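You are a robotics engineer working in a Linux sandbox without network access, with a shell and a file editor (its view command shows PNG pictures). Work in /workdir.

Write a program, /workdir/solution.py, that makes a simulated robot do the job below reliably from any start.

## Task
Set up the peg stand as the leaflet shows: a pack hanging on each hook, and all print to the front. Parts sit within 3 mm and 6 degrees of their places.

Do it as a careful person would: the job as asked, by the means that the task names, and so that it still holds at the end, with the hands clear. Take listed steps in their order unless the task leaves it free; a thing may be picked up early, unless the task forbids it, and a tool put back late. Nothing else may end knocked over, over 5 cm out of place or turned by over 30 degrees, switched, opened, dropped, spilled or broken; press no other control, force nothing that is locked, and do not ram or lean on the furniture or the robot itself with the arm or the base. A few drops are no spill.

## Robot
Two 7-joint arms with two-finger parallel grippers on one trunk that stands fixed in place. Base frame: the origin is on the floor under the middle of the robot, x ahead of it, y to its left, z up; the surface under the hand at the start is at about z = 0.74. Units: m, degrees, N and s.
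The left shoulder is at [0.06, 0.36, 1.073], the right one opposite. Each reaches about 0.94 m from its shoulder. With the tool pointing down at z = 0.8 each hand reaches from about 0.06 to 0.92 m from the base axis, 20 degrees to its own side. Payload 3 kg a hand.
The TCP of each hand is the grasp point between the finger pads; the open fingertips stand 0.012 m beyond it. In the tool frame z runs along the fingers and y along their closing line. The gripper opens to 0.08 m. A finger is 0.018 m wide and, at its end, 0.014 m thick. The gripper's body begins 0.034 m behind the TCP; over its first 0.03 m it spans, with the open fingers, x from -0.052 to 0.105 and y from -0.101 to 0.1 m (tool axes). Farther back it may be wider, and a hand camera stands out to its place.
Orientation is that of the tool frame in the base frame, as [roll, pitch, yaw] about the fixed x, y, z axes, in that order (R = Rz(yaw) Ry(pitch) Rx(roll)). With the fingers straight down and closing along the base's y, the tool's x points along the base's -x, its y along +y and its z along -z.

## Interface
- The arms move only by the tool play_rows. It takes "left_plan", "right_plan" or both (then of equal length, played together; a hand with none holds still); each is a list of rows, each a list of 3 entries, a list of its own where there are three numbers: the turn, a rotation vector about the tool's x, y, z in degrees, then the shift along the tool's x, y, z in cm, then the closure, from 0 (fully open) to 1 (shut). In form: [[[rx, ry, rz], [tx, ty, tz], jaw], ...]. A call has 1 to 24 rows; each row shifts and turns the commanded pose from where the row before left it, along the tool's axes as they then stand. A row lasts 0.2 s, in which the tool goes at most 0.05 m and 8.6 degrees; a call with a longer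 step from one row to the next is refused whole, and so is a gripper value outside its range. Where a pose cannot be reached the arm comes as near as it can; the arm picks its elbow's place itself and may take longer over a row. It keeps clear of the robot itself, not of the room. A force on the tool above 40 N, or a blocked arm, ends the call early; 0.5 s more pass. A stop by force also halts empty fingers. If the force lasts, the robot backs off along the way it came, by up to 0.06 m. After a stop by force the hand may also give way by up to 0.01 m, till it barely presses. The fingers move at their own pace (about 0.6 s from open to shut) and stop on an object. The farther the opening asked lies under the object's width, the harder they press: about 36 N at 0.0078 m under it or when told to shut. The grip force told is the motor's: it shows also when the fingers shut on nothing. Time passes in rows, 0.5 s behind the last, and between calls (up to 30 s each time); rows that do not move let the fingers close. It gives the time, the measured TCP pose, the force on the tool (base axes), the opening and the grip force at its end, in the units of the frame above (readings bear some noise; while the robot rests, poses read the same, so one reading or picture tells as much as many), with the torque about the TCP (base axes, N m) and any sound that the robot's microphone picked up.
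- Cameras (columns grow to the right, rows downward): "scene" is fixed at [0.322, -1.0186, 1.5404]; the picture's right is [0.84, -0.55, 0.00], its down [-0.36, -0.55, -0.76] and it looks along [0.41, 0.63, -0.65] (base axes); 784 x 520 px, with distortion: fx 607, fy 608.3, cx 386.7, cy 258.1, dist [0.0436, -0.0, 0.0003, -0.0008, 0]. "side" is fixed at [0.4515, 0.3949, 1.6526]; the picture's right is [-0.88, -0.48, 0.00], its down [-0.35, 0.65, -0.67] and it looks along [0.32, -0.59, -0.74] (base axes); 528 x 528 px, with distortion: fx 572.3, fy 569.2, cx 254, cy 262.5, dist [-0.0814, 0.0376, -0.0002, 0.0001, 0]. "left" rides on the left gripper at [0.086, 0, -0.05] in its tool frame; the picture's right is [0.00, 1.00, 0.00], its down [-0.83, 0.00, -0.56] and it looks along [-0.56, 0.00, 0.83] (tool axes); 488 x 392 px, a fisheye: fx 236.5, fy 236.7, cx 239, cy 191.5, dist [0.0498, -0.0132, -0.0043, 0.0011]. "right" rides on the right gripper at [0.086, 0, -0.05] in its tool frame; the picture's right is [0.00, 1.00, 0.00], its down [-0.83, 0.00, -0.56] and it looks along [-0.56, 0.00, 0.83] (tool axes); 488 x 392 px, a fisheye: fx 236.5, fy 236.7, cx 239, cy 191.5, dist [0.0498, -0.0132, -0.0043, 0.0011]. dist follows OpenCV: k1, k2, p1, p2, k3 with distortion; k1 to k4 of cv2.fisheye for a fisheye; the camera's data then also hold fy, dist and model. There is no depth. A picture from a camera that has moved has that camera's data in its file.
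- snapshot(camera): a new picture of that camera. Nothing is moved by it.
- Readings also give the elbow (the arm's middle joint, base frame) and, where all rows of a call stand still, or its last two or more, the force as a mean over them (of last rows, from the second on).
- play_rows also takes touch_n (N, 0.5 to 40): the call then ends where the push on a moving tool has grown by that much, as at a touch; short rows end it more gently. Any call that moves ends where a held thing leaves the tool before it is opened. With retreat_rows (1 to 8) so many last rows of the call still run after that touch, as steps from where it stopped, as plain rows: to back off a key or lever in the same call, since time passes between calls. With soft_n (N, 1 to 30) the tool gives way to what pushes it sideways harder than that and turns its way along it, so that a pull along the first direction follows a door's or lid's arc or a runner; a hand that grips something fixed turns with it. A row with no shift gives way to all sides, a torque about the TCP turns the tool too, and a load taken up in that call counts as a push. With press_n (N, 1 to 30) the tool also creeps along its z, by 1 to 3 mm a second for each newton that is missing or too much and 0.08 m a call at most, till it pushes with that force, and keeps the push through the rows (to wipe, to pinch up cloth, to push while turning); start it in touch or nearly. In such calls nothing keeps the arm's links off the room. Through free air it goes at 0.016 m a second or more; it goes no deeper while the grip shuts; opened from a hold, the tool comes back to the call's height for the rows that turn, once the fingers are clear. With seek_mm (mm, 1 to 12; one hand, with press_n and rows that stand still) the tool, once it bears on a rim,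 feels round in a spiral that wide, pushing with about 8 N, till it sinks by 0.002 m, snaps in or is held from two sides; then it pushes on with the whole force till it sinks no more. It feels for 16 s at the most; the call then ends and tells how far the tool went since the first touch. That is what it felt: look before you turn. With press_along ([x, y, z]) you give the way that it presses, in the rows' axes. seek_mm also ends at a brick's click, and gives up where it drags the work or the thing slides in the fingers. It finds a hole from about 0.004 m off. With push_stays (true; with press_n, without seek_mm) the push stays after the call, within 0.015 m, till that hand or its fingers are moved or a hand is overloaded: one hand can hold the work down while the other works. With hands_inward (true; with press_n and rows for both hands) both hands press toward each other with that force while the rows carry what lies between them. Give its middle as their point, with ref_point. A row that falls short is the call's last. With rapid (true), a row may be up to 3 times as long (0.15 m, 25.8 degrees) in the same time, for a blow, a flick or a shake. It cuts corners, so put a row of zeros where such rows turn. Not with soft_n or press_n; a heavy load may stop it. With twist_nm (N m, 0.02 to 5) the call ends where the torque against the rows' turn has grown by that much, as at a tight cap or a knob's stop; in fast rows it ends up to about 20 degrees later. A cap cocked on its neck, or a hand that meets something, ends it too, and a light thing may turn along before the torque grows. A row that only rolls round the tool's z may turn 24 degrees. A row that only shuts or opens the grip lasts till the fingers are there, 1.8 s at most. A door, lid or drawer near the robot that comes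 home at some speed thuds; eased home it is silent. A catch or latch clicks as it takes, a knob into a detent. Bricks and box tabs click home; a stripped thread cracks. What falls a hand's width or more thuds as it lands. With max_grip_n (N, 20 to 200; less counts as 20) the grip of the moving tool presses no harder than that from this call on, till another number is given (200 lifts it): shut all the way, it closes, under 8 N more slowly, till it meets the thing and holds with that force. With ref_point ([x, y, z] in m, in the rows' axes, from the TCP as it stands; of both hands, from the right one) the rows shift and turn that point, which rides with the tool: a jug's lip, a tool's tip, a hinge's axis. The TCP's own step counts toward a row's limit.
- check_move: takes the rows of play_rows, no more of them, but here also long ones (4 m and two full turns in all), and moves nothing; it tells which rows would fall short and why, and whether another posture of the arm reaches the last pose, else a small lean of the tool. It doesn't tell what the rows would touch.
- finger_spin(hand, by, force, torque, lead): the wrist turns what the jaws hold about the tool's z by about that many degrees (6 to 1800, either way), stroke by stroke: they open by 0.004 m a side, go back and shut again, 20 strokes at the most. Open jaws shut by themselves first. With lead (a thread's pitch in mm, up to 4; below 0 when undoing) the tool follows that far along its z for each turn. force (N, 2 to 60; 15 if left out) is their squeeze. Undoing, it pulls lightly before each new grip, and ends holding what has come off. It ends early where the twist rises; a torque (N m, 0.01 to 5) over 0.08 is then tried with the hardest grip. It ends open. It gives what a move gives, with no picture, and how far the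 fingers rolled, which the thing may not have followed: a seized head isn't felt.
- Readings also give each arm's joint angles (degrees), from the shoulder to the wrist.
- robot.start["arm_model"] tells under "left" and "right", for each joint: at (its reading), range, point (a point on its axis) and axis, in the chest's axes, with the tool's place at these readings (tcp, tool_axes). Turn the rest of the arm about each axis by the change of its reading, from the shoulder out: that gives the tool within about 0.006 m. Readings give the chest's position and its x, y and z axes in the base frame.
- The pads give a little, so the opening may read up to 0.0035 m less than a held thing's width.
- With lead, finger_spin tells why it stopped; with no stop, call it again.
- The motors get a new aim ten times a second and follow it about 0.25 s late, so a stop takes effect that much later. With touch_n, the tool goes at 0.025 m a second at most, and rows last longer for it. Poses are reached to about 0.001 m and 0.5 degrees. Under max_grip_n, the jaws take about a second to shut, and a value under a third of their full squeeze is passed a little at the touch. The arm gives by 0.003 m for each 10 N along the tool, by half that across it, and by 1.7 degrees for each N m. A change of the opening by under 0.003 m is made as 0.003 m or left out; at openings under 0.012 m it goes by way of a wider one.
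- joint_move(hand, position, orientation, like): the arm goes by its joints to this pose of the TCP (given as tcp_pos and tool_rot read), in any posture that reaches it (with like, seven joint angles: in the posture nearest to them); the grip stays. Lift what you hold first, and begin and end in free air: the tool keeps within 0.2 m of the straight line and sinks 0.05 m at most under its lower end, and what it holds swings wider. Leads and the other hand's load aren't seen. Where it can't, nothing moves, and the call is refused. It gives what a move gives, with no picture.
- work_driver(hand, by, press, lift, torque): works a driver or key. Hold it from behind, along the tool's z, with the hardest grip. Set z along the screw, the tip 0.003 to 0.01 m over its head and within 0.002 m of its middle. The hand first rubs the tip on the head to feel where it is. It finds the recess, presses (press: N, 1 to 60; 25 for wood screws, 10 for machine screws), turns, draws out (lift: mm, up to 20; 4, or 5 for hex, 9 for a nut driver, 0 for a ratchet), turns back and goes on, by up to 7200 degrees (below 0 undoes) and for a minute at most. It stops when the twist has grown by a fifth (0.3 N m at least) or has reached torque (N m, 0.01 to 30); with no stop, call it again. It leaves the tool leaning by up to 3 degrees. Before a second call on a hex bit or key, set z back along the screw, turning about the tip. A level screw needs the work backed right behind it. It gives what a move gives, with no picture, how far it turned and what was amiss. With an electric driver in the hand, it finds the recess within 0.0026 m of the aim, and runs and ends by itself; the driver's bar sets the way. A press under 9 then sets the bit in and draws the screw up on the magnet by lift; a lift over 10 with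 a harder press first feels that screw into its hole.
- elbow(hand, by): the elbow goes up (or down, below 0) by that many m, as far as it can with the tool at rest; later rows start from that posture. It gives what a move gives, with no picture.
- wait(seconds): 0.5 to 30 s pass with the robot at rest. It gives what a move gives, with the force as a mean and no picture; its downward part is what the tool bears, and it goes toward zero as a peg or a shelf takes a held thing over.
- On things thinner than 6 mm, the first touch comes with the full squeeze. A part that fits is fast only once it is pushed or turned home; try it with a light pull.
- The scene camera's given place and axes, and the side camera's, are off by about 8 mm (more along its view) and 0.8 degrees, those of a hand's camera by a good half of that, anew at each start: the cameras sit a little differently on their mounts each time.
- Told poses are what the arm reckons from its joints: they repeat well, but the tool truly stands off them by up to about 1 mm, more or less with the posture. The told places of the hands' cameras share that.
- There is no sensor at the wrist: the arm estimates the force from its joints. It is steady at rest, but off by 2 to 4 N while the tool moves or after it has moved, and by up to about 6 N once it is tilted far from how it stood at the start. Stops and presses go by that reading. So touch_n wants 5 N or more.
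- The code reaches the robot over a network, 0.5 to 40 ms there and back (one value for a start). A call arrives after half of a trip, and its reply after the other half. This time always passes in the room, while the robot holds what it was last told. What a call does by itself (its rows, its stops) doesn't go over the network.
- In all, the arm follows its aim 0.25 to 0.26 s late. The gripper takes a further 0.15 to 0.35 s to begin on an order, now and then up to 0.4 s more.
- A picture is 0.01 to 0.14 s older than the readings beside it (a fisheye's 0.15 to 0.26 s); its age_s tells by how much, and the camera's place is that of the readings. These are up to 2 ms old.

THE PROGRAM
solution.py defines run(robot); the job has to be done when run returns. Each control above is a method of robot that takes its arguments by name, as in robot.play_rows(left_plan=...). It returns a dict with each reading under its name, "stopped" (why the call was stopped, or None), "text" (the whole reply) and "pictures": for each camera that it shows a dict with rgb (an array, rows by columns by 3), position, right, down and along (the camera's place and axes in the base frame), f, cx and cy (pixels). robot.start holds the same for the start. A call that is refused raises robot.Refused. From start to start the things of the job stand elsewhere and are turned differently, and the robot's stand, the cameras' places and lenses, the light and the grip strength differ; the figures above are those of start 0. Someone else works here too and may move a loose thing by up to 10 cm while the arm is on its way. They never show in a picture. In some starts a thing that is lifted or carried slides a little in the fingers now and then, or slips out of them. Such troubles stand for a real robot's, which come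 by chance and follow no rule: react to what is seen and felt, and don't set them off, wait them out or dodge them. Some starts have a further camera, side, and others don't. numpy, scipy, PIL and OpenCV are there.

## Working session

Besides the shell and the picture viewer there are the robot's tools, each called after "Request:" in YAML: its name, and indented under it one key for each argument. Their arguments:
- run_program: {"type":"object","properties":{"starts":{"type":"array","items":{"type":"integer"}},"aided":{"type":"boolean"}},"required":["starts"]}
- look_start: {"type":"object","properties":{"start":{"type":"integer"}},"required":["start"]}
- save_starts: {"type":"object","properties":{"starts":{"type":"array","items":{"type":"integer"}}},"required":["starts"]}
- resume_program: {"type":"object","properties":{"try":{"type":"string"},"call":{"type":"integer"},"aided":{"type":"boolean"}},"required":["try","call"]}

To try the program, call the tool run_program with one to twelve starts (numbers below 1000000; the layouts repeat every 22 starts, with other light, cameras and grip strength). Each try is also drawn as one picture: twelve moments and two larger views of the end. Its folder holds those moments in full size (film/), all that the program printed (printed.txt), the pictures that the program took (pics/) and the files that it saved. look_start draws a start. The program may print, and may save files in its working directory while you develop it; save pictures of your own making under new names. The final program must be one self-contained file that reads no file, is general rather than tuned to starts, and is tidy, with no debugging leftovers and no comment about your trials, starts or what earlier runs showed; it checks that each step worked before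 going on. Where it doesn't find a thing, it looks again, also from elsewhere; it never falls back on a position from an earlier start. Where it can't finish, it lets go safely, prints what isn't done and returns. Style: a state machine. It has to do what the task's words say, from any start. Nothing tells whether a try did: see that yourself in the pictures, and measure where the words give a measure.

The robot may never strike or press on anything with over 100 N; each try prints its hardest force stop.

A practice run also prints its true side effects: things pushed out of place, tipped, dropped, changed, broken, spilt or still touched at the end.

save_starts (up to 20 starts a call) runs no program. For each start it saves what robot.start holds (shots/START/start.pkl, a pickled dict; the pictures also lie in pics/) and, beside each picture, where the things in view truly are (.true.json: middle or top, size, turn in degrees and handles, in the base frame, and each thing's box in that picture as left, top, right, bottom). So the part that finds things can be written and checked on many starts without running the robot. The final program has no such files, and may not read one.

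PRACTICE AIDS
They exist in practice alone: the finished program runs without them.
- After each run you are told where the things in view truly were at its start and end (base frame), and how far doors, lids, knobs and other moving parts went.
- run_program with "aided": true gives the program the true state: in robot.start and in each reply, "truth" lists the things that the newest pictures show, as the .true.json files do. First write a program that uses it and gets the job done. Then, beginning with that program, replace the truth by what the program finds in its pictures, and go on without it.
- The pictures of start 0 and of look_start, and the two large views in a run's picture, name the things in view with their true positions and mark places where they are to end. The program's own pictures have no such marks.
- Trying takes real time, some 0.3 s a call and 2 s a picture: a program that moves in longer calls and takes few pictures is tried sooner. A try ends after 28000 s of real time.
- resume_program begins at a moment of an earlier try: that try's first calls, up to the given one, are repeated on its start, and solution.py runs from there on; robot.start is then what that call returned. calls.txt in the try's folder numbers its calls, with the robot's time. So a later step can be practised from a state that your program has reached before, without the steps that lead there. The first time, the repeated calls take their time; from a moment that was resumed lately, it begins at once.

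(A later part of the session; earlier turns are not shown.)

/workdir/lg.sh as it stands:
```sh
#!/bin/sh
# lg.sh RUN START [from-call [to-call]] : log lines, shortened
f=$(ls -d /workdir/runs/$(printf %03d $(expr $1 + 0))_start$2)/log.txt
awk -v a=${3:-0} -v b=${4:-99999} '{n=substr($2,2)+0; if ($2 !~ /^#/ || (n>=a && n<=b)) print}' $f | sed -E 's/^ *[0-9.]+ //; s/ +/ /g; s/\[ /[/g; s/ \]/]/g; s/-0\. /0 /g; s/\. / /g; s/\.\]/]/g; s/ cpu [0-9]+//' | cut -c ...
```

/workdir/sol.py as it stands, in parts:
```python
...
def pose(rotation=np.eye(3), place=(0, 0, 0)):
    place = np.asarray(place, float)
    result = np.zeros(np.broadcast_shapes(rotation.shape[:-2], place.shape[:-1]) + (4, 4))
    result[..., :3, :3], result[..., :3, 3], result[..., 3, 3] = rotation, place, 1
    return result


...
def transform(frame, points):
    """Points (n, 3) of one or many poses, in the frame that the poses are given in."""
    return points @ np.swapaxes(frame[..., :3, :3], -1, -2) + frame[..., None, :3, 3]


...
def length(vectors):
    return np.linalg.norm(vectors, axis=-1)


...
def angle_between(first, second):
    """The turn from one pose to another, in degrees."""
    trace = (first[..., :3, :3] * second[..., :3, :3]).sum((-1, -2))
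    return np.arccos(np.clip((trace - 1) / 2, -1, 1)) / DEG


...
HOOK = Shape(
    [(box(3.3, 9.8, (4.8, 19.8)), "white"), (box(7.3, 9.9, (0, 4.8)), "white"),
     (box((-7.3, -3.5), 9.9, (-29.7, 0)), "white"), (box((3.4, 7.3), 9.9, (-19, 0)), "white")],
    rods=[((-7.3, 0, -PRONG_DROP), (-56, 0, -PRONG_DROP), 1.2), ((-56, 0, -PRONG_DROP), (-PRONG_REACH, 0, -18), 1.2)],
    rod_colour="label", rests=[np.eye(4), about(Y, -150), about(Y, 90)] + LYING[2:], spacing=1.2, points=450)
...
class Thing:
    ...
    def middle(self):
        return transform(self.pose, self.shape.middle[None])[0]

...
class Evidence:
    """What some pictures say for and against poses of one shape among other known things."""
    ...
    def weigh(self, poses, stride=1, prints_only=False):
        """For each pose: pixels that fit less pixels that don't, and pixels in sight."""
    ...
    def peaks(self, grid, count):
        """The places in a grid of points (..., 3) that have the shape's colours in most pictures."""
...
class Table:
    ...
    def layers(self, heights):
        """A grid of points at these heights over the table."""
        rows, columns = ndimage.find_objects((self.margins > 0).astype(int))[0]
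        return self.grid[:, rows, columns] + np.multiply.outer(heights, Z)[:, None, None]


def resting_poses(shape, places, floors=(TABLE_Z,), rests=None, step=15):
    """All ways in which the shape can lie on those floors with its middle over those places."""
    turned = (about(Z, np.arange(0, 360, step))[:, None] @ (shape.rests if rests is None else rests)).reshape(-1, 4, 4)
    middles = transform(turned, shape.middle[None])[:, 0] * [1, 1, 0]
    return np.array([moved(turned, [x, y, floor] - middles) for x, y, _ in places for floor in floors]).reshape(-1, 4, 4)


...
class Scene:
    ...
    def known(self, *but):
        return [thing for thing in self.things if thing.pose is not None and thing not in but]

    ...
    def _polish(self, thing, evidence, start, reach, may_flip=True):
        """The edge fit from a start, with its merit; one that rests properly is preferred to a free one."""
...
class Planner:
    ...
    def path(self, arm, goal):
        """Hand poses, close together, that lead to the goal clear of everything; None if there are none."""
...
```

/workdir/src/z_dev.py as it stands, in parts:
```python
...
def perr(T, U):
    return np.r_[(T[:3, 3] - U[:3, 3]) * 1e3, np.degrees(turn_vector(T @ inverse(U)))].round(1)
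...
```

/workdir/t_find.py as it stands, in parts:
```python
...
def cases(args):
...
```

```bash
cd /workdir && cat > tmp/a.py <<'E'
import sys; sys.path.insert(0,'/workdir'); sys.argv=['x','hook']
import os; os.environ['ONLY']='[18,22,14,88]'
from t_find import *
from scipy.spatial.transform import Rotation as R
def P(p,e): return S.pose(R.from_euler('xyz',e,degrees=True).as_matrix(),p)
TRUE={'18:16/18':P((.729,-.232,.763),(90,0,-116)),'18:16/22':P((.729,-.232,.763),(90,0,-116)),'18:18/14':P((.610,-.423,.75),(90,0,8.4)),'18:18/88':P((.613,-.025,.75),(-90,0,-43.4))}
for tag,sc,th,views,free,c in cases(['18:16','18:18']):
    if tag not in TRUE: continue
    ev=S.Evidence(S.HOOK,views,sc.known(th),sc.table,doubt=.05); T=TRUE[tag]
    f=sc._polish(th,ev,T,3); print(tag,'true merit %.2f e %.2f'%(f.merit,f.edges_met),[np.round(ev.weigh(x[None])).ravel() for x in (T,f.pose)],perr(f.pose,T))
    th.pose=f.pose; m=th.middle; th.pose=None
    pl=np.concatenate([ev.peaks(sc.table.layers(np.array(h)),n) for h,n in [([0.008, 0.025, 0.045], 4), ([0.07, 0.11, 0.16], 1)]]); print(((pl-m)*1e3).round().tolist())
    G=S.resting_poses(S.HOOK,pl,(S.TABLE_Z,S.TABLE_Z+.012)); s=ev.weigh(G,3)[0]; near=(S.angle_between(G,T)<20)&(S.length(S.transform(G,S.HOOK.middle[None])[:,0]-m)<.02)
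    print('  best guess',s.max().round(),'near-true',s[near].max(initial=-1e9).round(),'rank',(s>s[near].max(initial=-1e9)).sum(),len(s))
E
python tmp/a.py
```

```text
18:16/18 true merit 1.80 e 0.88 [array([1219., 1730.]), array([1253., 1726.])] [ 0.5  0.3 -0.2  0.1 -0.1 -0.8]
[[-2.0, -4.0, 2.0], [278.0, 706.0, -15.0], [268.0, 646.0, 2.0], [223.0, 646.0, 2.0], [43.0, -79.0, 137.0]]
  best guess 961.0 near-true 817.0 rank 7 1200
18:16/22 true merit 1.85 e 0.88 [array([1419., 1922.]), array([1506., 1928.])] [ 0.  -0.3  0.4  0.2 -0.3 -0.5]
[[-7.0, -4.0, 2.0], [-87.0, 671.0, -15.0], [-87.0, 601.0, 2.0], [43.0, -559.0, -15.0], [88.0, 61.0, 137.0]]
  best guess 1151.0 near-true 816.0 rank 27 1200
18:18/14 true merit 1.48 e 0.76 [array([ 842., 1366.]), array([ 803., 1352.])] [ 0.5  0.3 -0.1  0.1 -0.1 -1. ]
[[5.0, -3.0, 15.0], [25.0, 612.0, -2.0], [35.0, 567.0, 15.0], [45.0, 512.0, 35.0], [125.0, 357.0, 150.0]]
  best guess 810.0 near-true 530.0 rank 10 1200
18:18/88 true merit 1.23 e 0.59 [array([442., 732.]), array([375., 731.])] [ 1.  -1.  -0.1  0.  -0.   0.5]
[[-1.0, 3.0, -2.0], [194.0, 218.0, 35.0], [239.0, 328.0, 15.0], [269.0, 393.0, -2.0], [154.0, 138.0, 60.0]]
  best guess 488.0 near-true 460.0 rank 2 1200
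```

```bash
cd /workdir && ./lg.sh 18 19 275 320 | grep -v "measure frame" | cut -c1-150 | head -40; ./lg.sh 18 18 444 451 | cut -c1-200;  ./lg.sh 18 19 479 502 | grep -v find | cut -c1-200
```

```text
#275 follow hook [61] True [2.0] moved [-0.3 0.2 -0.7 0.1 -0.5 0.1] ERR [1.1 0.8 0] yaw -0.4 tilt 0.1/0
#275 CHOOSE ('hook', 1)
#275 PLAN ('hook', 1)
#275 route origin lean0 right x[0 6 21] from[0 50 87] cam[0 -9 5] | bar lean0 right 
#275 PICK ('hook', 1)
#280 follow hook [62] True [1.79, 1.78] moved [-0.5 -1.7 0 -0.1 0.1 -0.2] ERR [0.5 -1 -0.1] yaw -0.6 tilt 0.1/0
#284 follow hook [63, 62] True [1.79] moved [0 0.1 -0.4 -0.2 0 0.1] ERR [0.5 -0.9 -0.5] yaw -0.5 tilt 0.2/0
#288 follow hook [64, 63, 62] True [1.6, 1.6] moved [0 -0.1 -0.2 -0.2 0.2 0.1] ERR [0.5 -1 -0.8] yaw -0.4 tilt 0.5/0
#290 jaws right 0 {'max_grip_n': 200} -> 0.0062 F [-5.3 -2.4 1.2]
#291 PLAN ('hook', 1)
#291 route bar lean0 right 
#291 PUT ('hook', 1)
#296 follow hook [65] True [1.58, 1.58] moved [-0.9 -0.5 0.2 -0.4 -0.6 0.2] ERR [-1.3 0 -0.7] yaw -0.0 tilt 0.7/1
#298 follow hook [66] True [1.55, 1.54] moved [0 -0.3 0.8 0 0 0] ERR [-1.3 -0.3 0.1] yaw -0.0 tilt 0.7/1
#298 measure hook [66] met 0.78 moved [0 -0.2 0.7 0.2 -0.2 0.2] ERR [-1.4 -0.5 0.6] yaw 0.1 tilt 0.8/1
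#301 follow hook [67] True [1.54, 1.51] moved [0.1 -0.3 0.5 -0.3 0.3 -0.3] ERR [-1.3 -0.4 1.8] yaw -0.1 tilt 0.7/1
#301 measure hook [67] met 0.72 moved [0 0 0.2 0.1 -0.3 0.1] ERR [-1.3 -0.4 1.8] yaw -0.0 tilt 0.5/1
#305 follow hook [68] True [1.44, 1.36] moved [-0.1 -0.2 0.6 0.2 0.4 0.1] ERR [-0.5 -0.5 1.8] yaw 0.1 tilt 0.1/0
#305 measure hook [68] met 0.75 moved [0 -0.1 0.3 0.2 -0.1 0.2] ERR [-0.5 -0.6 2] yaw 0.2 tilt 0.3/0
#308 feel right True left [0 -1 5.4 -0.2 -0.2 -0.2] F [1.4 0.9 0.9]
#310 follow hook [69] True [1.39, 1.41] moved [0.1 -0.8 1.9 -0.1 0.2 -0.3] ERR [-0.8 -1.5 4.6] yaw 0.4 tilt 0.5/1
#313 feel right True left [0.2 -3 7.3 -0.4 0.2 -0] F [1.2 -0.6 0.4]
#315 follow hook [70] True [1.4, 1.44] moved [0 -0.3 0.6 0 -0.1 -0.1] ERR [-0.7 -1.1 5.3] yaw -0.1 tilt 0.7/1
#318 feel right True left [0.3 -0.9 7.8 -0.1 -0.1 -0.2] F [-1.3 -2 1.4]
#320 follow hook [71] True [1.45, 1.46] moved [0 -0.1 0.4 0.2 0.1 0.1] ERR [-0.6 -2.2 5.6] yaw -0.1 tilt 0.2/1
#444 feel right False left [0.1 0.4 0.1 -0.1 -0.1 0.2] F [-4.7 0.4 2.4]
#444 PLAN ('hook', 0)
#444 route rack lean0 right x[0 -6 21] from[0 -50 87] cam[0 9 5] | bar lean0 right 
#444 PUT ('hook', 0)
#448 TROUBLE the right arm fell short of a pose
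#448 RECOVER ('hook', 0)
#450 TROUBLE the right arm fell short of a pose
#450 RECOVER ('hook', 0)
#451 TROUBLE the right arm fell short of a pose
#451 RECOVER ('hook', 0)
#451 LAY_ASIDE ('hook', 0)
#479 PLAN ('hook', 1)
#479 route rack lean0 right x[0 -6 21] from[0 -50 87] cam[0 9 5] | bar lean0 right 
#479 PUT ('hook', 1)
#481 move right 19 (0.7029 0.0508 0.8461)[179.8 -67.6 0] [-0.6 0.8 -1.5 -0.2 0.2 -0.1] q [52 49 -19 92 -112 31 -33]
#486 follow hook [106, 107] True [1.85, 1.83] moved [0.1 -0.5 1.2 0.8 -0.2 -0.2] ERR [-0.5 -1 0.6] yaw 0.5 tilt 0.6/0
#486 follow red pack [106, 107] False [0.44, 0.46] moved [0 0 0 0 0 0] ERR [-0.2 0.6 0.1] yaw -0.2 tilt 0.1/0
#486 follow yellow pack [106, 107] False [0.49] moved [0 0 0 0 0 0] ERR [-0.5 0.3 0.2] yaw -0.0 tilt 0.2/0
#486 LOST red pack (0.7368 -0.4765 0.7401)[0 0.1 66.8]
#486 LOST yellow pack (0.6744 -0.5428 0.7402)[-0.1 0.1 37]
#486 TROUBLE something has been moved
#486 RECOVER ('hook', 1)
#492 follow hook [108, 109] True [1.85, 1.86] moved [-0.1 0 0 -1 0 0.4] ERR [0.1 -1.2 0.4] yaw 0.9 tilt 0.4/0
#492 CHOOSE ('hook', 1)
#492 SEARCH ('hook', 1)
#494 TROUBLE the left arm fell short of a pose
#494 RECOVER ('hook', 1)
#500 follow hook [110, 111] True [1.78, 1.79] moved [-0.1 0.1 -0.2 0.5 0.1 -0.3] ERR [0 -1.1 0.4] yaw 0.6 tilt 0.2/0
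#500 CHOOSE ('hook', 1)
#500 SEARCH ('hook', 1)
#502 TROUBLE the left arm fell short of a pose
#502 RECOVER ('hook', 1)
#502 LAY_ASIDE ('hook', 1)
```

```bash
cd /workdir && wc -l src/*.py && cat build.sh && cat src/h_main.py
```

```text
   156 src/a_geometry.py
   192 src/b_shapes.py
   396 src/c_vision.py
   226 src/d_arm.py
   223 src/e_scene.py
   435 src/f_planner.py
   328 src/g_skills.py
   172 src/h_main.py
    80 src/x_base.py
    34 src/x_inject.py
    25 src/x_survey.py
    42 src/x_t1.py
    34 src/x_t2.py
    52 src/x_t3.py
    20 src/x_t4.py
    12 src/x_t5.py
   127 src/z_dev.py
  2554 total
#!/bin/sh
# build.sh [dev [extra.py ...] | final | resume STATEFILE [extra.py ...]]
cd /workdir; cat src/[a-h]_*.py > sol.py
m=$1; [ -n "$1" ] && shift
if [ "$m" = dev ]; then cat sol.py src/z_dev.py "$@" > solution.py
elif [ "$m" = resume ]; then f=$1; shift; cat sol.py src/z_dev.py "$@" > solution.py
  python3 -c "
import base64,sys,os
f='$f'; _,n,st=os.path.basename(f)[:-4].split('_',2)
print('RESUME = (%r, %r, %d)'%(base64.b64encode(open(f,'rb').read()).decode(),st,int(n)))" >> solution.py
elif [ "$m" = final ]; then cp sol.py solution.py; fi


# ---------------------------------------------------------------- the state machine

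State = Enum("State", "SURVEY CHOOSE SEARCH PLAN PICK HAND_OVER PUT LAY_ASIDE CHECK REVIEW RECOVER GIVE_UP FINISH DONE")
Task = namedtuple("Task", "thing slot")

SURVEY_OFFSETS = np.array([[0, 0, 0], [-0.05, 0.06, 0.02], [0.02, -0.06, 0.03], [-0.09, 0, 0]])
SEARCH_RADII = (0.09, 0.18)
MOST_TROUBLES = 12
MOST_PLANS = 40


class Job:
    """Runs the skills in the leaflet's order. Each handler returns the next state."""

    def __init__(self, robot):
        self.robot = robot
        self.skills = Skills(robot)
        self.scene, self.planner = self.skills.scene, self.skills.planner
        self.task = self.step = self.putter = None
        self.counts = Counter()

    def run(self, state=State.SURVEY):
        while state is not State.DONE:
            try:
                state = getattr(self, state.name.lower())()
            except (Trouble, self.robot.Refused) as trouble:
                print(f"{state.name}: {trouble}")
                state = self.after_trouble(state)

    def after_trouble(self, state):
        if state in (State.PICK, State.HAND_OVER, State.PUT):
            self.planner.shun(self.task.thing, self.step)
        if state is State.FINISH:
            return State.DONE
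        if state is State.GIVE_UP:
            return State.FINISH
        return State.RECOVER if self.count("trouble") <= MOST_TROUBLES else State.GIVE_UP

    def count(self, what):
        """How often this has now happened in the present task."""
        self.counts[what, self.task] += 1
        return self.counts[what, self.task]

    def open_tasks(self):
        """What is not in its place: the hooks from the right, the packs from the left, the header."""
        scene, tasks = self.scene, []
        hung = [is_near(pack, scene.pack_place(slot), 3, 6) and not pack.carrier for slot, pack in enumerate(scene.packs)]
        spare = [hook for hook in scene.hooks if hook not in map(scene.hook_in, range(3))]
        for slot in (2, 1, 0):
            if not scene.hook_in(slot) and all(scene.hanging_slot(pack) != slot for pack in scene.known()):
                spare.sort(key=lambda hook: -1 if hook.carrier else np.inf if hook.pose is None
                           else length(hook.middle - scene.hook_place(slot)[:3, 3]))
                tasks.append(Task(spare.pop(0), slot))
        tasks += [Task(pack, slot) for slot, pack in enumerate(scene.packs) if not hung[slot]]
        if scene.header.carrier or not is_near(scene.header, scene.header_place(), 3, 6):
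            tasks.append(Task(scene.header, None))
        return tasks

    # ---- states

    def survey(self):
        done = self.count("survey") - 1
        if done == len(SURVEY_OFFSETS):
            return State.GIVE_UP
        self.skills.survey(SURVEY_OFFSETS[done])
        return State.SURVEY if self.scene.frame.pose is None else State.CHOOSE

    def choose(self):
        if self.scene.frame.pose is None:
            return State.SURVEY
        tasks = self.open_tasks()
        if not tasks:
            return State.REVIEW
        self.task = next((task for task in tasks if task.thing.carrier), tasks[0])
        return State.SEARCH if self.task.thing.pose is None or self.newly_lost() else State.PLAN

    def newly_lost(self):
        return [thing for thing in self.scene.things
                if thing.pose is None and thing.last_pose is not None and self.counts[thing] < len(SEARCH_RADII)]

    def search(self):
        for thing in self.newly_lost():
            self.counts[thing] += 1
            self.skills.search(thing, SEARCH_RADII[self.counts[thing] - 1])
            if thing.pose is not None:
                self.counts[thing] = 0
            return State.CHOOSE
        return State.SURVEY

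    def plan(self):
        if self.count("plan") > MOST_PLANS:
            return State.GIVE_UP
        thing = self.task.thing
        if thing.carrier and thing.carrier.grasp.rough:
            return State.LAY_ASIDE
        steps = self.planner.route(thing, self.planner.goals(*self.task))
        if not steps and thing.carrier:
            return State.LAY_ASIDE
        steps = steps or self.planner.shifting(thing)
        if not steps:
            if self.count("no way") > 2:
                return State.GIVE_UP
            raise Trouble(f"there is no way to put the {thing.name} in its place")
        self.step = steps[0]
        return {"origin": State.PICK, "hand-over": State.HAND_OVER}.get(self.step.site.kind, State.PUT)

    def pick(self):
        self.skills.pick(self.task.thing, self.step)
        return State.PLAN

    def hand_over(self):
        self.skills.hand_over(self.task.thing, self.step)
        return State.PLAN

    def put(self):
        self.putter = self.skills.put(self.task.thing, self.step.site)
        return State.CHECK

    def lay_aside(self):
        thing = self.task.thing
        self.skills.lay_aside(thing.carrier)
        thing.lose()
        return State.CHOOSE

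    def check(self):
        thing = self.task.thing
        self.skills.check(thing, self.putter)
        if self.step.grasp is None and thing in [task.thing for task in self.open_tasks()]:
            self.skills.examine([thing], 0.18, 2)
        return State.CHOOSE

    def review(self):
        if not self.skills.examine([part for part in self.scene.parts if part.pose is not None], 0.27, 2):
            raise Trouble("there is no place to look at the stand from")
        return State.CHOOSE if self.open_tasks() else State.FINISH

    def recover(self):
        for arm in self.skills.arms:
            if self.scene.frame.pose is not None:
                self.skills.withdraw(arm)
        thing = self.task and self.task.thing
        if thing and thing.carrier:
            if self.count("trouble in hand") % 3 == 0 or thing.carrier.grasp.rough:
                return State.LAY_ASIDE
            self.skills.watch(thing.carrier)
            self.skills.inspect(thing.carrier)
        elif thing and thing.pose is not None:
            self.skills.examine([thing], 0.2, 2)
        return State.CHOOSE

    def give_up(self):
        for arm in self.skills.arms:
            if arm.held:
                self.skills.lay_aside(arm)
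        return State.FINISH

    def finish(self):
        if self.scene.frame.pose is None:
            print("Not done: the frame was not found.")
        elif self.open_tasks():
            print("Not in place:", ", ".join(task.thing.name for task in self.open_tasks()))
        else:
            print("The stand is set up.")
        for arm in self.skills.arms:
            self.skills.park(arm)
        return State.DONE


def run(robot):
    Job(robot).run()
```

```bash
cd /workdir && cat src/g_skills.py
```

```text
# ---------------------------------------------------------------- skills

PARKED = {"left": tool((0.42, 0.33, 1.10)), "right": tool((0.42, -0.5, 1.10))}
SURVEY_POSTS = {
    "right": [tool((0.55, -0.30, 1.07), 0, -5), tool((0.58, 0.07, 1.05), 15), tool((0.73, -0.13, 1.11), -70),
              tool((0.56, -0.63, 1.05), -5, -5), tool((0.74, -0.67, 1.09), 75)],
    "left": [tool((0.58, 0.08, 1.05), -15), tool((0.72, 0.21, 1.07), -75, 5), tool((0.68, -0.07, 1.07), 20)]}
GENTLE_GRIP, FULL_GRIP = 20, 200
BEFORE_FRAME = 140
HEADER_SIDESTEPS = [(0, 0), (0.4, 0), (-0.4, 0), (0, 0.6), (0, -0.6), (0.8, 0.3), (-0.8, -0.3), (0.4, -0.9), (-0.4, 0.9),
                    (1.3, 0), (-1.3, 0), (0, 0)]


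class Skills:
    """The steps that the job is made of. Each checks itself and raises Trouble where it fails."""

    def __init__(self, robot):
        self.left, self.right = self.arms = Arm(robot, "left"), Arm(robot, "right")
        self.left.other, self.right.other = self.right, self.left
        self.scene = Scene()
        self.planner = Planner(self.scene, self.arms)
        self.watcher = None

    # ---- getting about

    def try_travel(self, arm, goal):
        path = [goal] if self.scene.frame.pose is None else self.planner.path(arm, goal)
        if path:
            self.watcher = None
            arm.move(path, step=0.035, corners=False)
        return bool(path)

    def travel(self, arm, goal):
        if not self.try_travel(arm, goal):
            raise Trouble(f"the {arm.side} arm has no free path")

    def park(self, arm):
        if not arm.held and length(arm.pose[:3, 3] - PARKED[arm.side][:3, 3]) > 0.02:
            self.travel(arm, PARKED[arm.side])
            arm.straighten()

    def withdraw(self, arm):
        """Bring the hand, with what it holds, out from among things."""
        near = Boxes.join([thing.solid for thing in self.scene.known(arm.held)] + [arm.other.solid])
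        if self.planner.moving_parts(arm).at(arm.pose).clearance(near)[0] < 0.016:
            arm.feel(arm.carrying(np.array(self.planner.way_out(arm.held)[1:])) if arm.held
                     else [backed(arm.pose, STAND_OFF)], step=0.005, touch=15)

    # ---- looking

    def survey(self, offset):
        """Look over the whole table, calibrate the cameras on the frame, and find all things."""
        scene, views = self.scene, {}
        for arm in (self.right, self.left):
            self.park(arm.other)
            views[arm] = [arm.look() for post in SURVEY_POSTS[arm.side] if self.try_travel(arm, moved(post, offset))]
        every = views[self.right] + views[self.left]
        if scene.frame.pose is None:
            scene.table = Table(every)
            if not scene.find(scene.frame, views[self.right]):
                return
            scene.measure({scene.frame: spread_of(10, 0.6, 0.2, 5)}, views[self.right], 8, calibrate=True)
            scene.measure({scene.frame: spread_of(0.3, 0.3, 0.05, 0.1)}, views[self.left], 8, calibrate=True)
        scene.update(every)

    def face(self, arm, points, distance, preference):
        """Go to the best place for seeing some points; tell whether one was reached."""
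        return any(self.try_travel(arm, hand) for hand in self.planner.viewpoints(arm, points, distance, preference))

    def look_around(self, points, distance, count):
        """Pictures of some points from different sides, by the nearer of the free hands."""
        middle = points.mean(0)
        arm = min(self.arms, key=lambda arm: length(middle - arm.kinematics.shoulder) + bool(arm.held))
        self.park(arm.other)
        views = []

        def preference(ways):
            taken = [unit(view.frame[:3, 3] - middle) for view in views]
            return 3 * abs(ways[:, 2] - 0.75) + sum(2.5 * ramp(ways @ way, 0.5, 1) for way in taken)

        for _ in range(count):
            if self.face(arm, points, distance, preference):
                views.append(arm.look())
        return views

    def watch(self, arm, *later_poses):
        """A hand sees what it holds edge-on, so the other hand is brought to look from the side."""
        thing, closing = arm.held, arm.pose[:3, 1]
        points = transform(np.array([thing.pose, *later_poses]), thing.shape.points[::12]).reshape(-1, 3)
        if not arm.other.held and self.face(arm.other, points, 0.14 + thing.shape.radius, lambda ways: (
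                4 * ramp(abs(ways @ closing), 0.85, 0.2) + 4 * ramp(ways[:, 2], 0.5, 0.2))):
            self.watcher = arm.other

    def looks(self, arm):
        return [arm.look()] + ([self.watcher.look()] if self.watcher is arm.other else [])

    def inspect(self, arm, base=None):
        """Measure how the held thing sits in the hand, and with it the thing that it is to go on."""
        scene, thing, views = self.scene, arm.held, self.looks(arm)
        if base:
            expected = base.pose
            scene.measure({base: SURE}, views)
            if not is_near(base, expected, 8, 4):
                raise Trouble(f"the {base.name} has moved")
        if scene.is_in_sight(thing, views):
            if not (scene.follow(thing, views, arm.slack) or scene.follow(thing, views, 4 * arm.slack)):
                raise Trouble(f"the {thing.name} can't be made out in the hand")
            if base:
                scene.measure({thing: arm.slack, base: SURE}, views, 2)
            arm.hold(thing)
        return views

    def align(self, arm, base, relative):
        """Bring the held thing to a pose that is given in the axes of another thing."""
        for _ in range(3):
            self.inspect(arm, base)
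            goal = base.pose @ relative
            close = is_near(arm.held, goal, 3, 3)
            if not is_near(arm.held, goal, 15, 12):
                break
            arm.move([arm.carrying(goal)], step=0.005)
            if close:
                return
        raise Trouble(f"the {arm.held.name} keeps moving in the hand")

    # ---- taking

    def grasp(self, thing, step, views=()):
        """Come round a thing, looking again on the way, and shut the fingers on it."""
        arm, grasp, planned = step.arm, step.grasp, thing.pose
        views = list(views)

        def hand():
            return leant(thing.pose @ grasp.pose, step.site.lean)

        def look_again():
            views.insert(0, arm.look())
            if not self.scene.follow(thing, views, thing.carrier.slack if thing.carrier else STILL):
                if not thing.carrier:
                    thing.lose()
                raise Trouble(f"the {thing.name} is not where it was")
            if thing.carrier:
                thing.carrier.hold(thing)
            if not is_near(thing, planned, 10, 10):
                raise Trouble(f"the {thing.name} has moved")
            if len(views) == 1 and self.scene.drop_missing(views):
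                raise Trouble("something has been moved")

        arm.grasp = grasp
        arm.jaws(grasp.opening)
        self.travel(arm, backed(hand(), STAND_OFF))
        for here, there in ((STAND_OFF, 0.025), (0.025, 0)):
            look_again()
            arm.move([backed(hand(), here)])
            if arm.feel([backed(hand(), there)], step=0.005) and length(arm.pose[:3, 3] - hand()[:3, 3]) > 3 * MM:
                raise Trouble(f"the fingers met something on the way to the {thing.name}")
        look_again()
        arm.push([hand()])
        askew = angle_between(step.site.lean, np.eye(3)) > 1
        delicate = thing in self.scene.packs or grasp.width > 0.06 or askew or grasp.rough
        arm.jaws(0, max_grip_n=GENTLE_GRIP if delicate else FULL_GRIP)
        if arm.width < grasp.least_width or abs(arm.width - grasp.width) > 4.5 * MM and not grasp.rough:
            arm.jaws(grasp.opening)
            raise Trouble(f"the fingers didn't get hold of the {thing.name}")
        arm.hold(thing)

    def pick(self, thing, step):
        arm = step.arm
        self.park(arm.other)
        self.grasp(thing, step)
        start = arm.aim
        way = [moved(start, place[:3, 3] - thing.pose[:3, 3]) for place in self.planner.way_out(thing)[1:]]
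        if arm.feel(way, step=0.004, touch=14):
            arm.feel([start])
            arm.let_go()
            raise Trouble(f"the {thing.name} is stuck")
        thing.pose = arm.clamped(thing.pose)
        if thing is self.scene.header and arm.grasp.width < 0.06:
            arm.hold(thing)
            arm.jaws(0, max_grip_n=FULL_GRIP)
        arm.hold(thing)

    def hand_over(self, thing, step):
        giver, taker = thing.carrier, step.arm
        self.park(taker)
        self.travel(giver, giver.carrying(step.site.way[0]))
        self.watch(giver)
        views = self.inspect(giver)
        if not is_near(thing, step.site.way[0], 10, 6):
            raise Trouble(f"the {thing.name} has slid in the fingers")
        self.grasp(thing, step, views)
        self.release(giver)

    # ---- putting

    def release(self, arm):
        arm.let_go()
        arm.feel([backed(arm.aim, STAND_OFF)], step=0.005, touch=15)

    def put(self, thing, site):
        """Bring the held thing to a site, let go there and draw back. The frame is neared from its front."""
        arm, scene = thing.carrier, self.scene
        base = scene.rack if site.kind == "rack" else scene.frame
        way, grip = inverse(base.pose) @ np.array(site.way), arm.grip
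        self.park(arm.other)
        if site.kind in ("bar", "posts"):
            self.try_travel(arm, arm.carrying(base.pose @ shift(-BEFORE_FRAME, 0, 0) @ way[-1]))
        self.travel(arm, arm.carrying(site.way[-1]))
        self.watch(arm, site.way[0])
        if scene.drop_missing(self.inspect(arm)):
            raise Trouble("something has been moved")
        if length(arm.grip[:3, 3] - grip[:3, 3]) > 2 * MM or angle_between(arm.grip, grip) > 3:
            if np.isinf(self.planner.costs_as_held(arm, [site])[0]):
                raise Trouble(f"the {thing.name} has slid in the fingers")
        if site.kind == "table":
            self.set_down(arm, site.way)
        elif site.kind == "prong":
            self.hang_pack(arm, way)
        elif site.kind == "posts":
            self.insert_header(arm, way)
        else:
            self.seat_hook(arm, base, way)
        self.release(arm)
        return arm

    def set_down(self, arm, way):
        arm.move([arm.carrying(way[-1]), arm.carrying(moved(way[0], 12 * MM * Z))])
        arm.feel([arm.carrying(moved(way[0], -1.5 * MM * Z))], step=0.002, touch=6)
        if arm.held.pose[2, 3] - way[0][2, 3] > 5 * MM:
            raise Trouble(f"the {arm.held.name} came down on something")

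    def seat_hook(self, arm, base, way):
        """Put the longer front plate over the edge first, draw it up to the edge, then go down between the studs."""
        hook, seat, offset = arm.held, way[0], np.zeros(3)
        sidesteps = iter([1.3, -2.6, 3.7, -4.8])

        def hands(*corners):
            return [arm.carrying(base.pose @ seat @ shift(*offset + [x, 0, height])) for x, height in corners]

        def height_now():
            return (inverse(base.pose @ seat) @ hook.pose)[2, 3] / MM

        self.align(arm, base, way[-1] @ shift(-2, 0, 0))
        if arm.feel(hands((-2, 25)), step=0.002, touch=7):
            raise Trouble("the hook came down on the edge")
        self.align(arm, base, seat @ shift(-1, 0, 24))
        for _ in range(6):
            start = min(height_now() + 3, 24)
            arm.push(hands((0, start)) if start < 16 else hands((0.7, 24)), step=0.003)
            arm.feel(hands((0, -2)) if start < 16 else hands((0.7, 15), (0, 13), (0, -2)), step=0.0015, touch=10)
            self.inspect(arm)
            if height_now() < 3.5:
                return
            arm.push([moved(arm.pose, 3 * MM * Z)], step=0.003)
            offset += [0.7, 0, 0] if height_now() > 17 else [0, next(sidesteps, 0), 0]
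        raise Trouble("the hook doesn't go down on its seat")

    def hang_pack(self, arm, way):
        frame = self.scene.frame
        self.align(arm, frame, way[-1])
        if arm.feel(arm.carrying(frame.pose @ way[-2:0:-1]), step=0.005):
            raise Trouble(f"the {arm.held.name} caught on the hook")
        self.align(arm, frame, way[1])
        arm.feel([arm.carrying(frame.pose @ way[0])], step=0.002)

    def insert_header(self, arm, way):
        """Come down on the posts. Where an end stays on its rim, ease off and try a little to the side."""
        frame, header, seat = self.scene.frame, arm.held, way[0]
        self.align(arm, frame, way[2])
        arm.feel([arm.carrying(frame.pose @ way[1])], step=0.003)
        self.align(arm, frame, way[1])
        for back, left in HEADER_SIDESTEPS:
            now = inverse(frame.pose @ seat) @ header.pose
            height, slope = now[2, 3] / MM, now[2, 1]
            higher_end = height + HEADER_HALF * abs(slope)
            if higher_end < 2.5:
                return
            if abs(now[1, 3]) > 5 * MM:
                break
            if abs(slope) > 0.8 * DEG:
                left = -0.4 * np.sign(slope)
            aim = frame.pose @ seat @ shift(back * (higher_end > 11), left, 0)
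            arm.push([arm.carrying(aim @ shift(0, 0, min(height + 2, 20)) @ about(X, slope / DEG))], step=0.003)
            arm.feel([arm.carrying(aim @ shift(0, 0, -1.5))], step=0.0015, touch=6)
            self.inspect(arm, frame)
        raise Trouble("the header doesn't go into its slots")

    def lay_aside(self, arm):
        """Put the held thing on a free spot of the table, as it is held, and let go."""
        self.withdraw(arm)
        for site in self.planner.lay_downs(arm):
            if self.try_travel(arm, arm.carrying(site.way[-1])):
                break
        lowest = self.planner.moving_parts(arm).at(arm.pose).lowest()
        arm.feel([moved(arm.pose, (TABLE_Z - lowest) * Z)], step=0.003, touch=6)
        self.release(arm)

    def check(self, thing, arm):
        """See where a thing is that the hand has just let go of."""
        scene, views = self.scene, self.looks(arm)
        if not scene.follow(thing, views, FREE):
            thing.lose()
            raise Trouble(f"the {thing.name} didn't stay where it was put")
        if scene.is_over_frame(thing):
            scene.measure({thing: FREE, scene.frame: SURE}, views)

    def examine(self, things, distance, count):
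        """Measure things again from several sides."""
        scene = self.scene
        views = self.look_around(np.concatenate([transform(thing.pose, thing.shape.corners[::3]) for thing in things]),
                                 distance, count)
        if views:
            scene.measure({scene.frame: 3 * SURE}, views, 6)
            for thing in things:
                scene.follow(thing, views, FREE)
            scene.update(views)
            scene.measure({thing: FREE / 3 for thing in things if thing.pose is not None} | {scene.frame: SURE}, views, 3)
        return bool(views)

    def search(self, thing, radius):
        """Look for a lost thing round the place where it was last."""
        middle = transform(thing.last_pose, thing.shape.middle[None])[0] * [1, 1, 0] + (TABLE_Z + 0.03) * Z
        ring = radius * np.array([X, -X, Y, -Y, 0 * Z])
        views = self.look_around(middle + ring, 0.15 + 1.2 * radius, 3)
        if views:
            self.scene.update(views)
```

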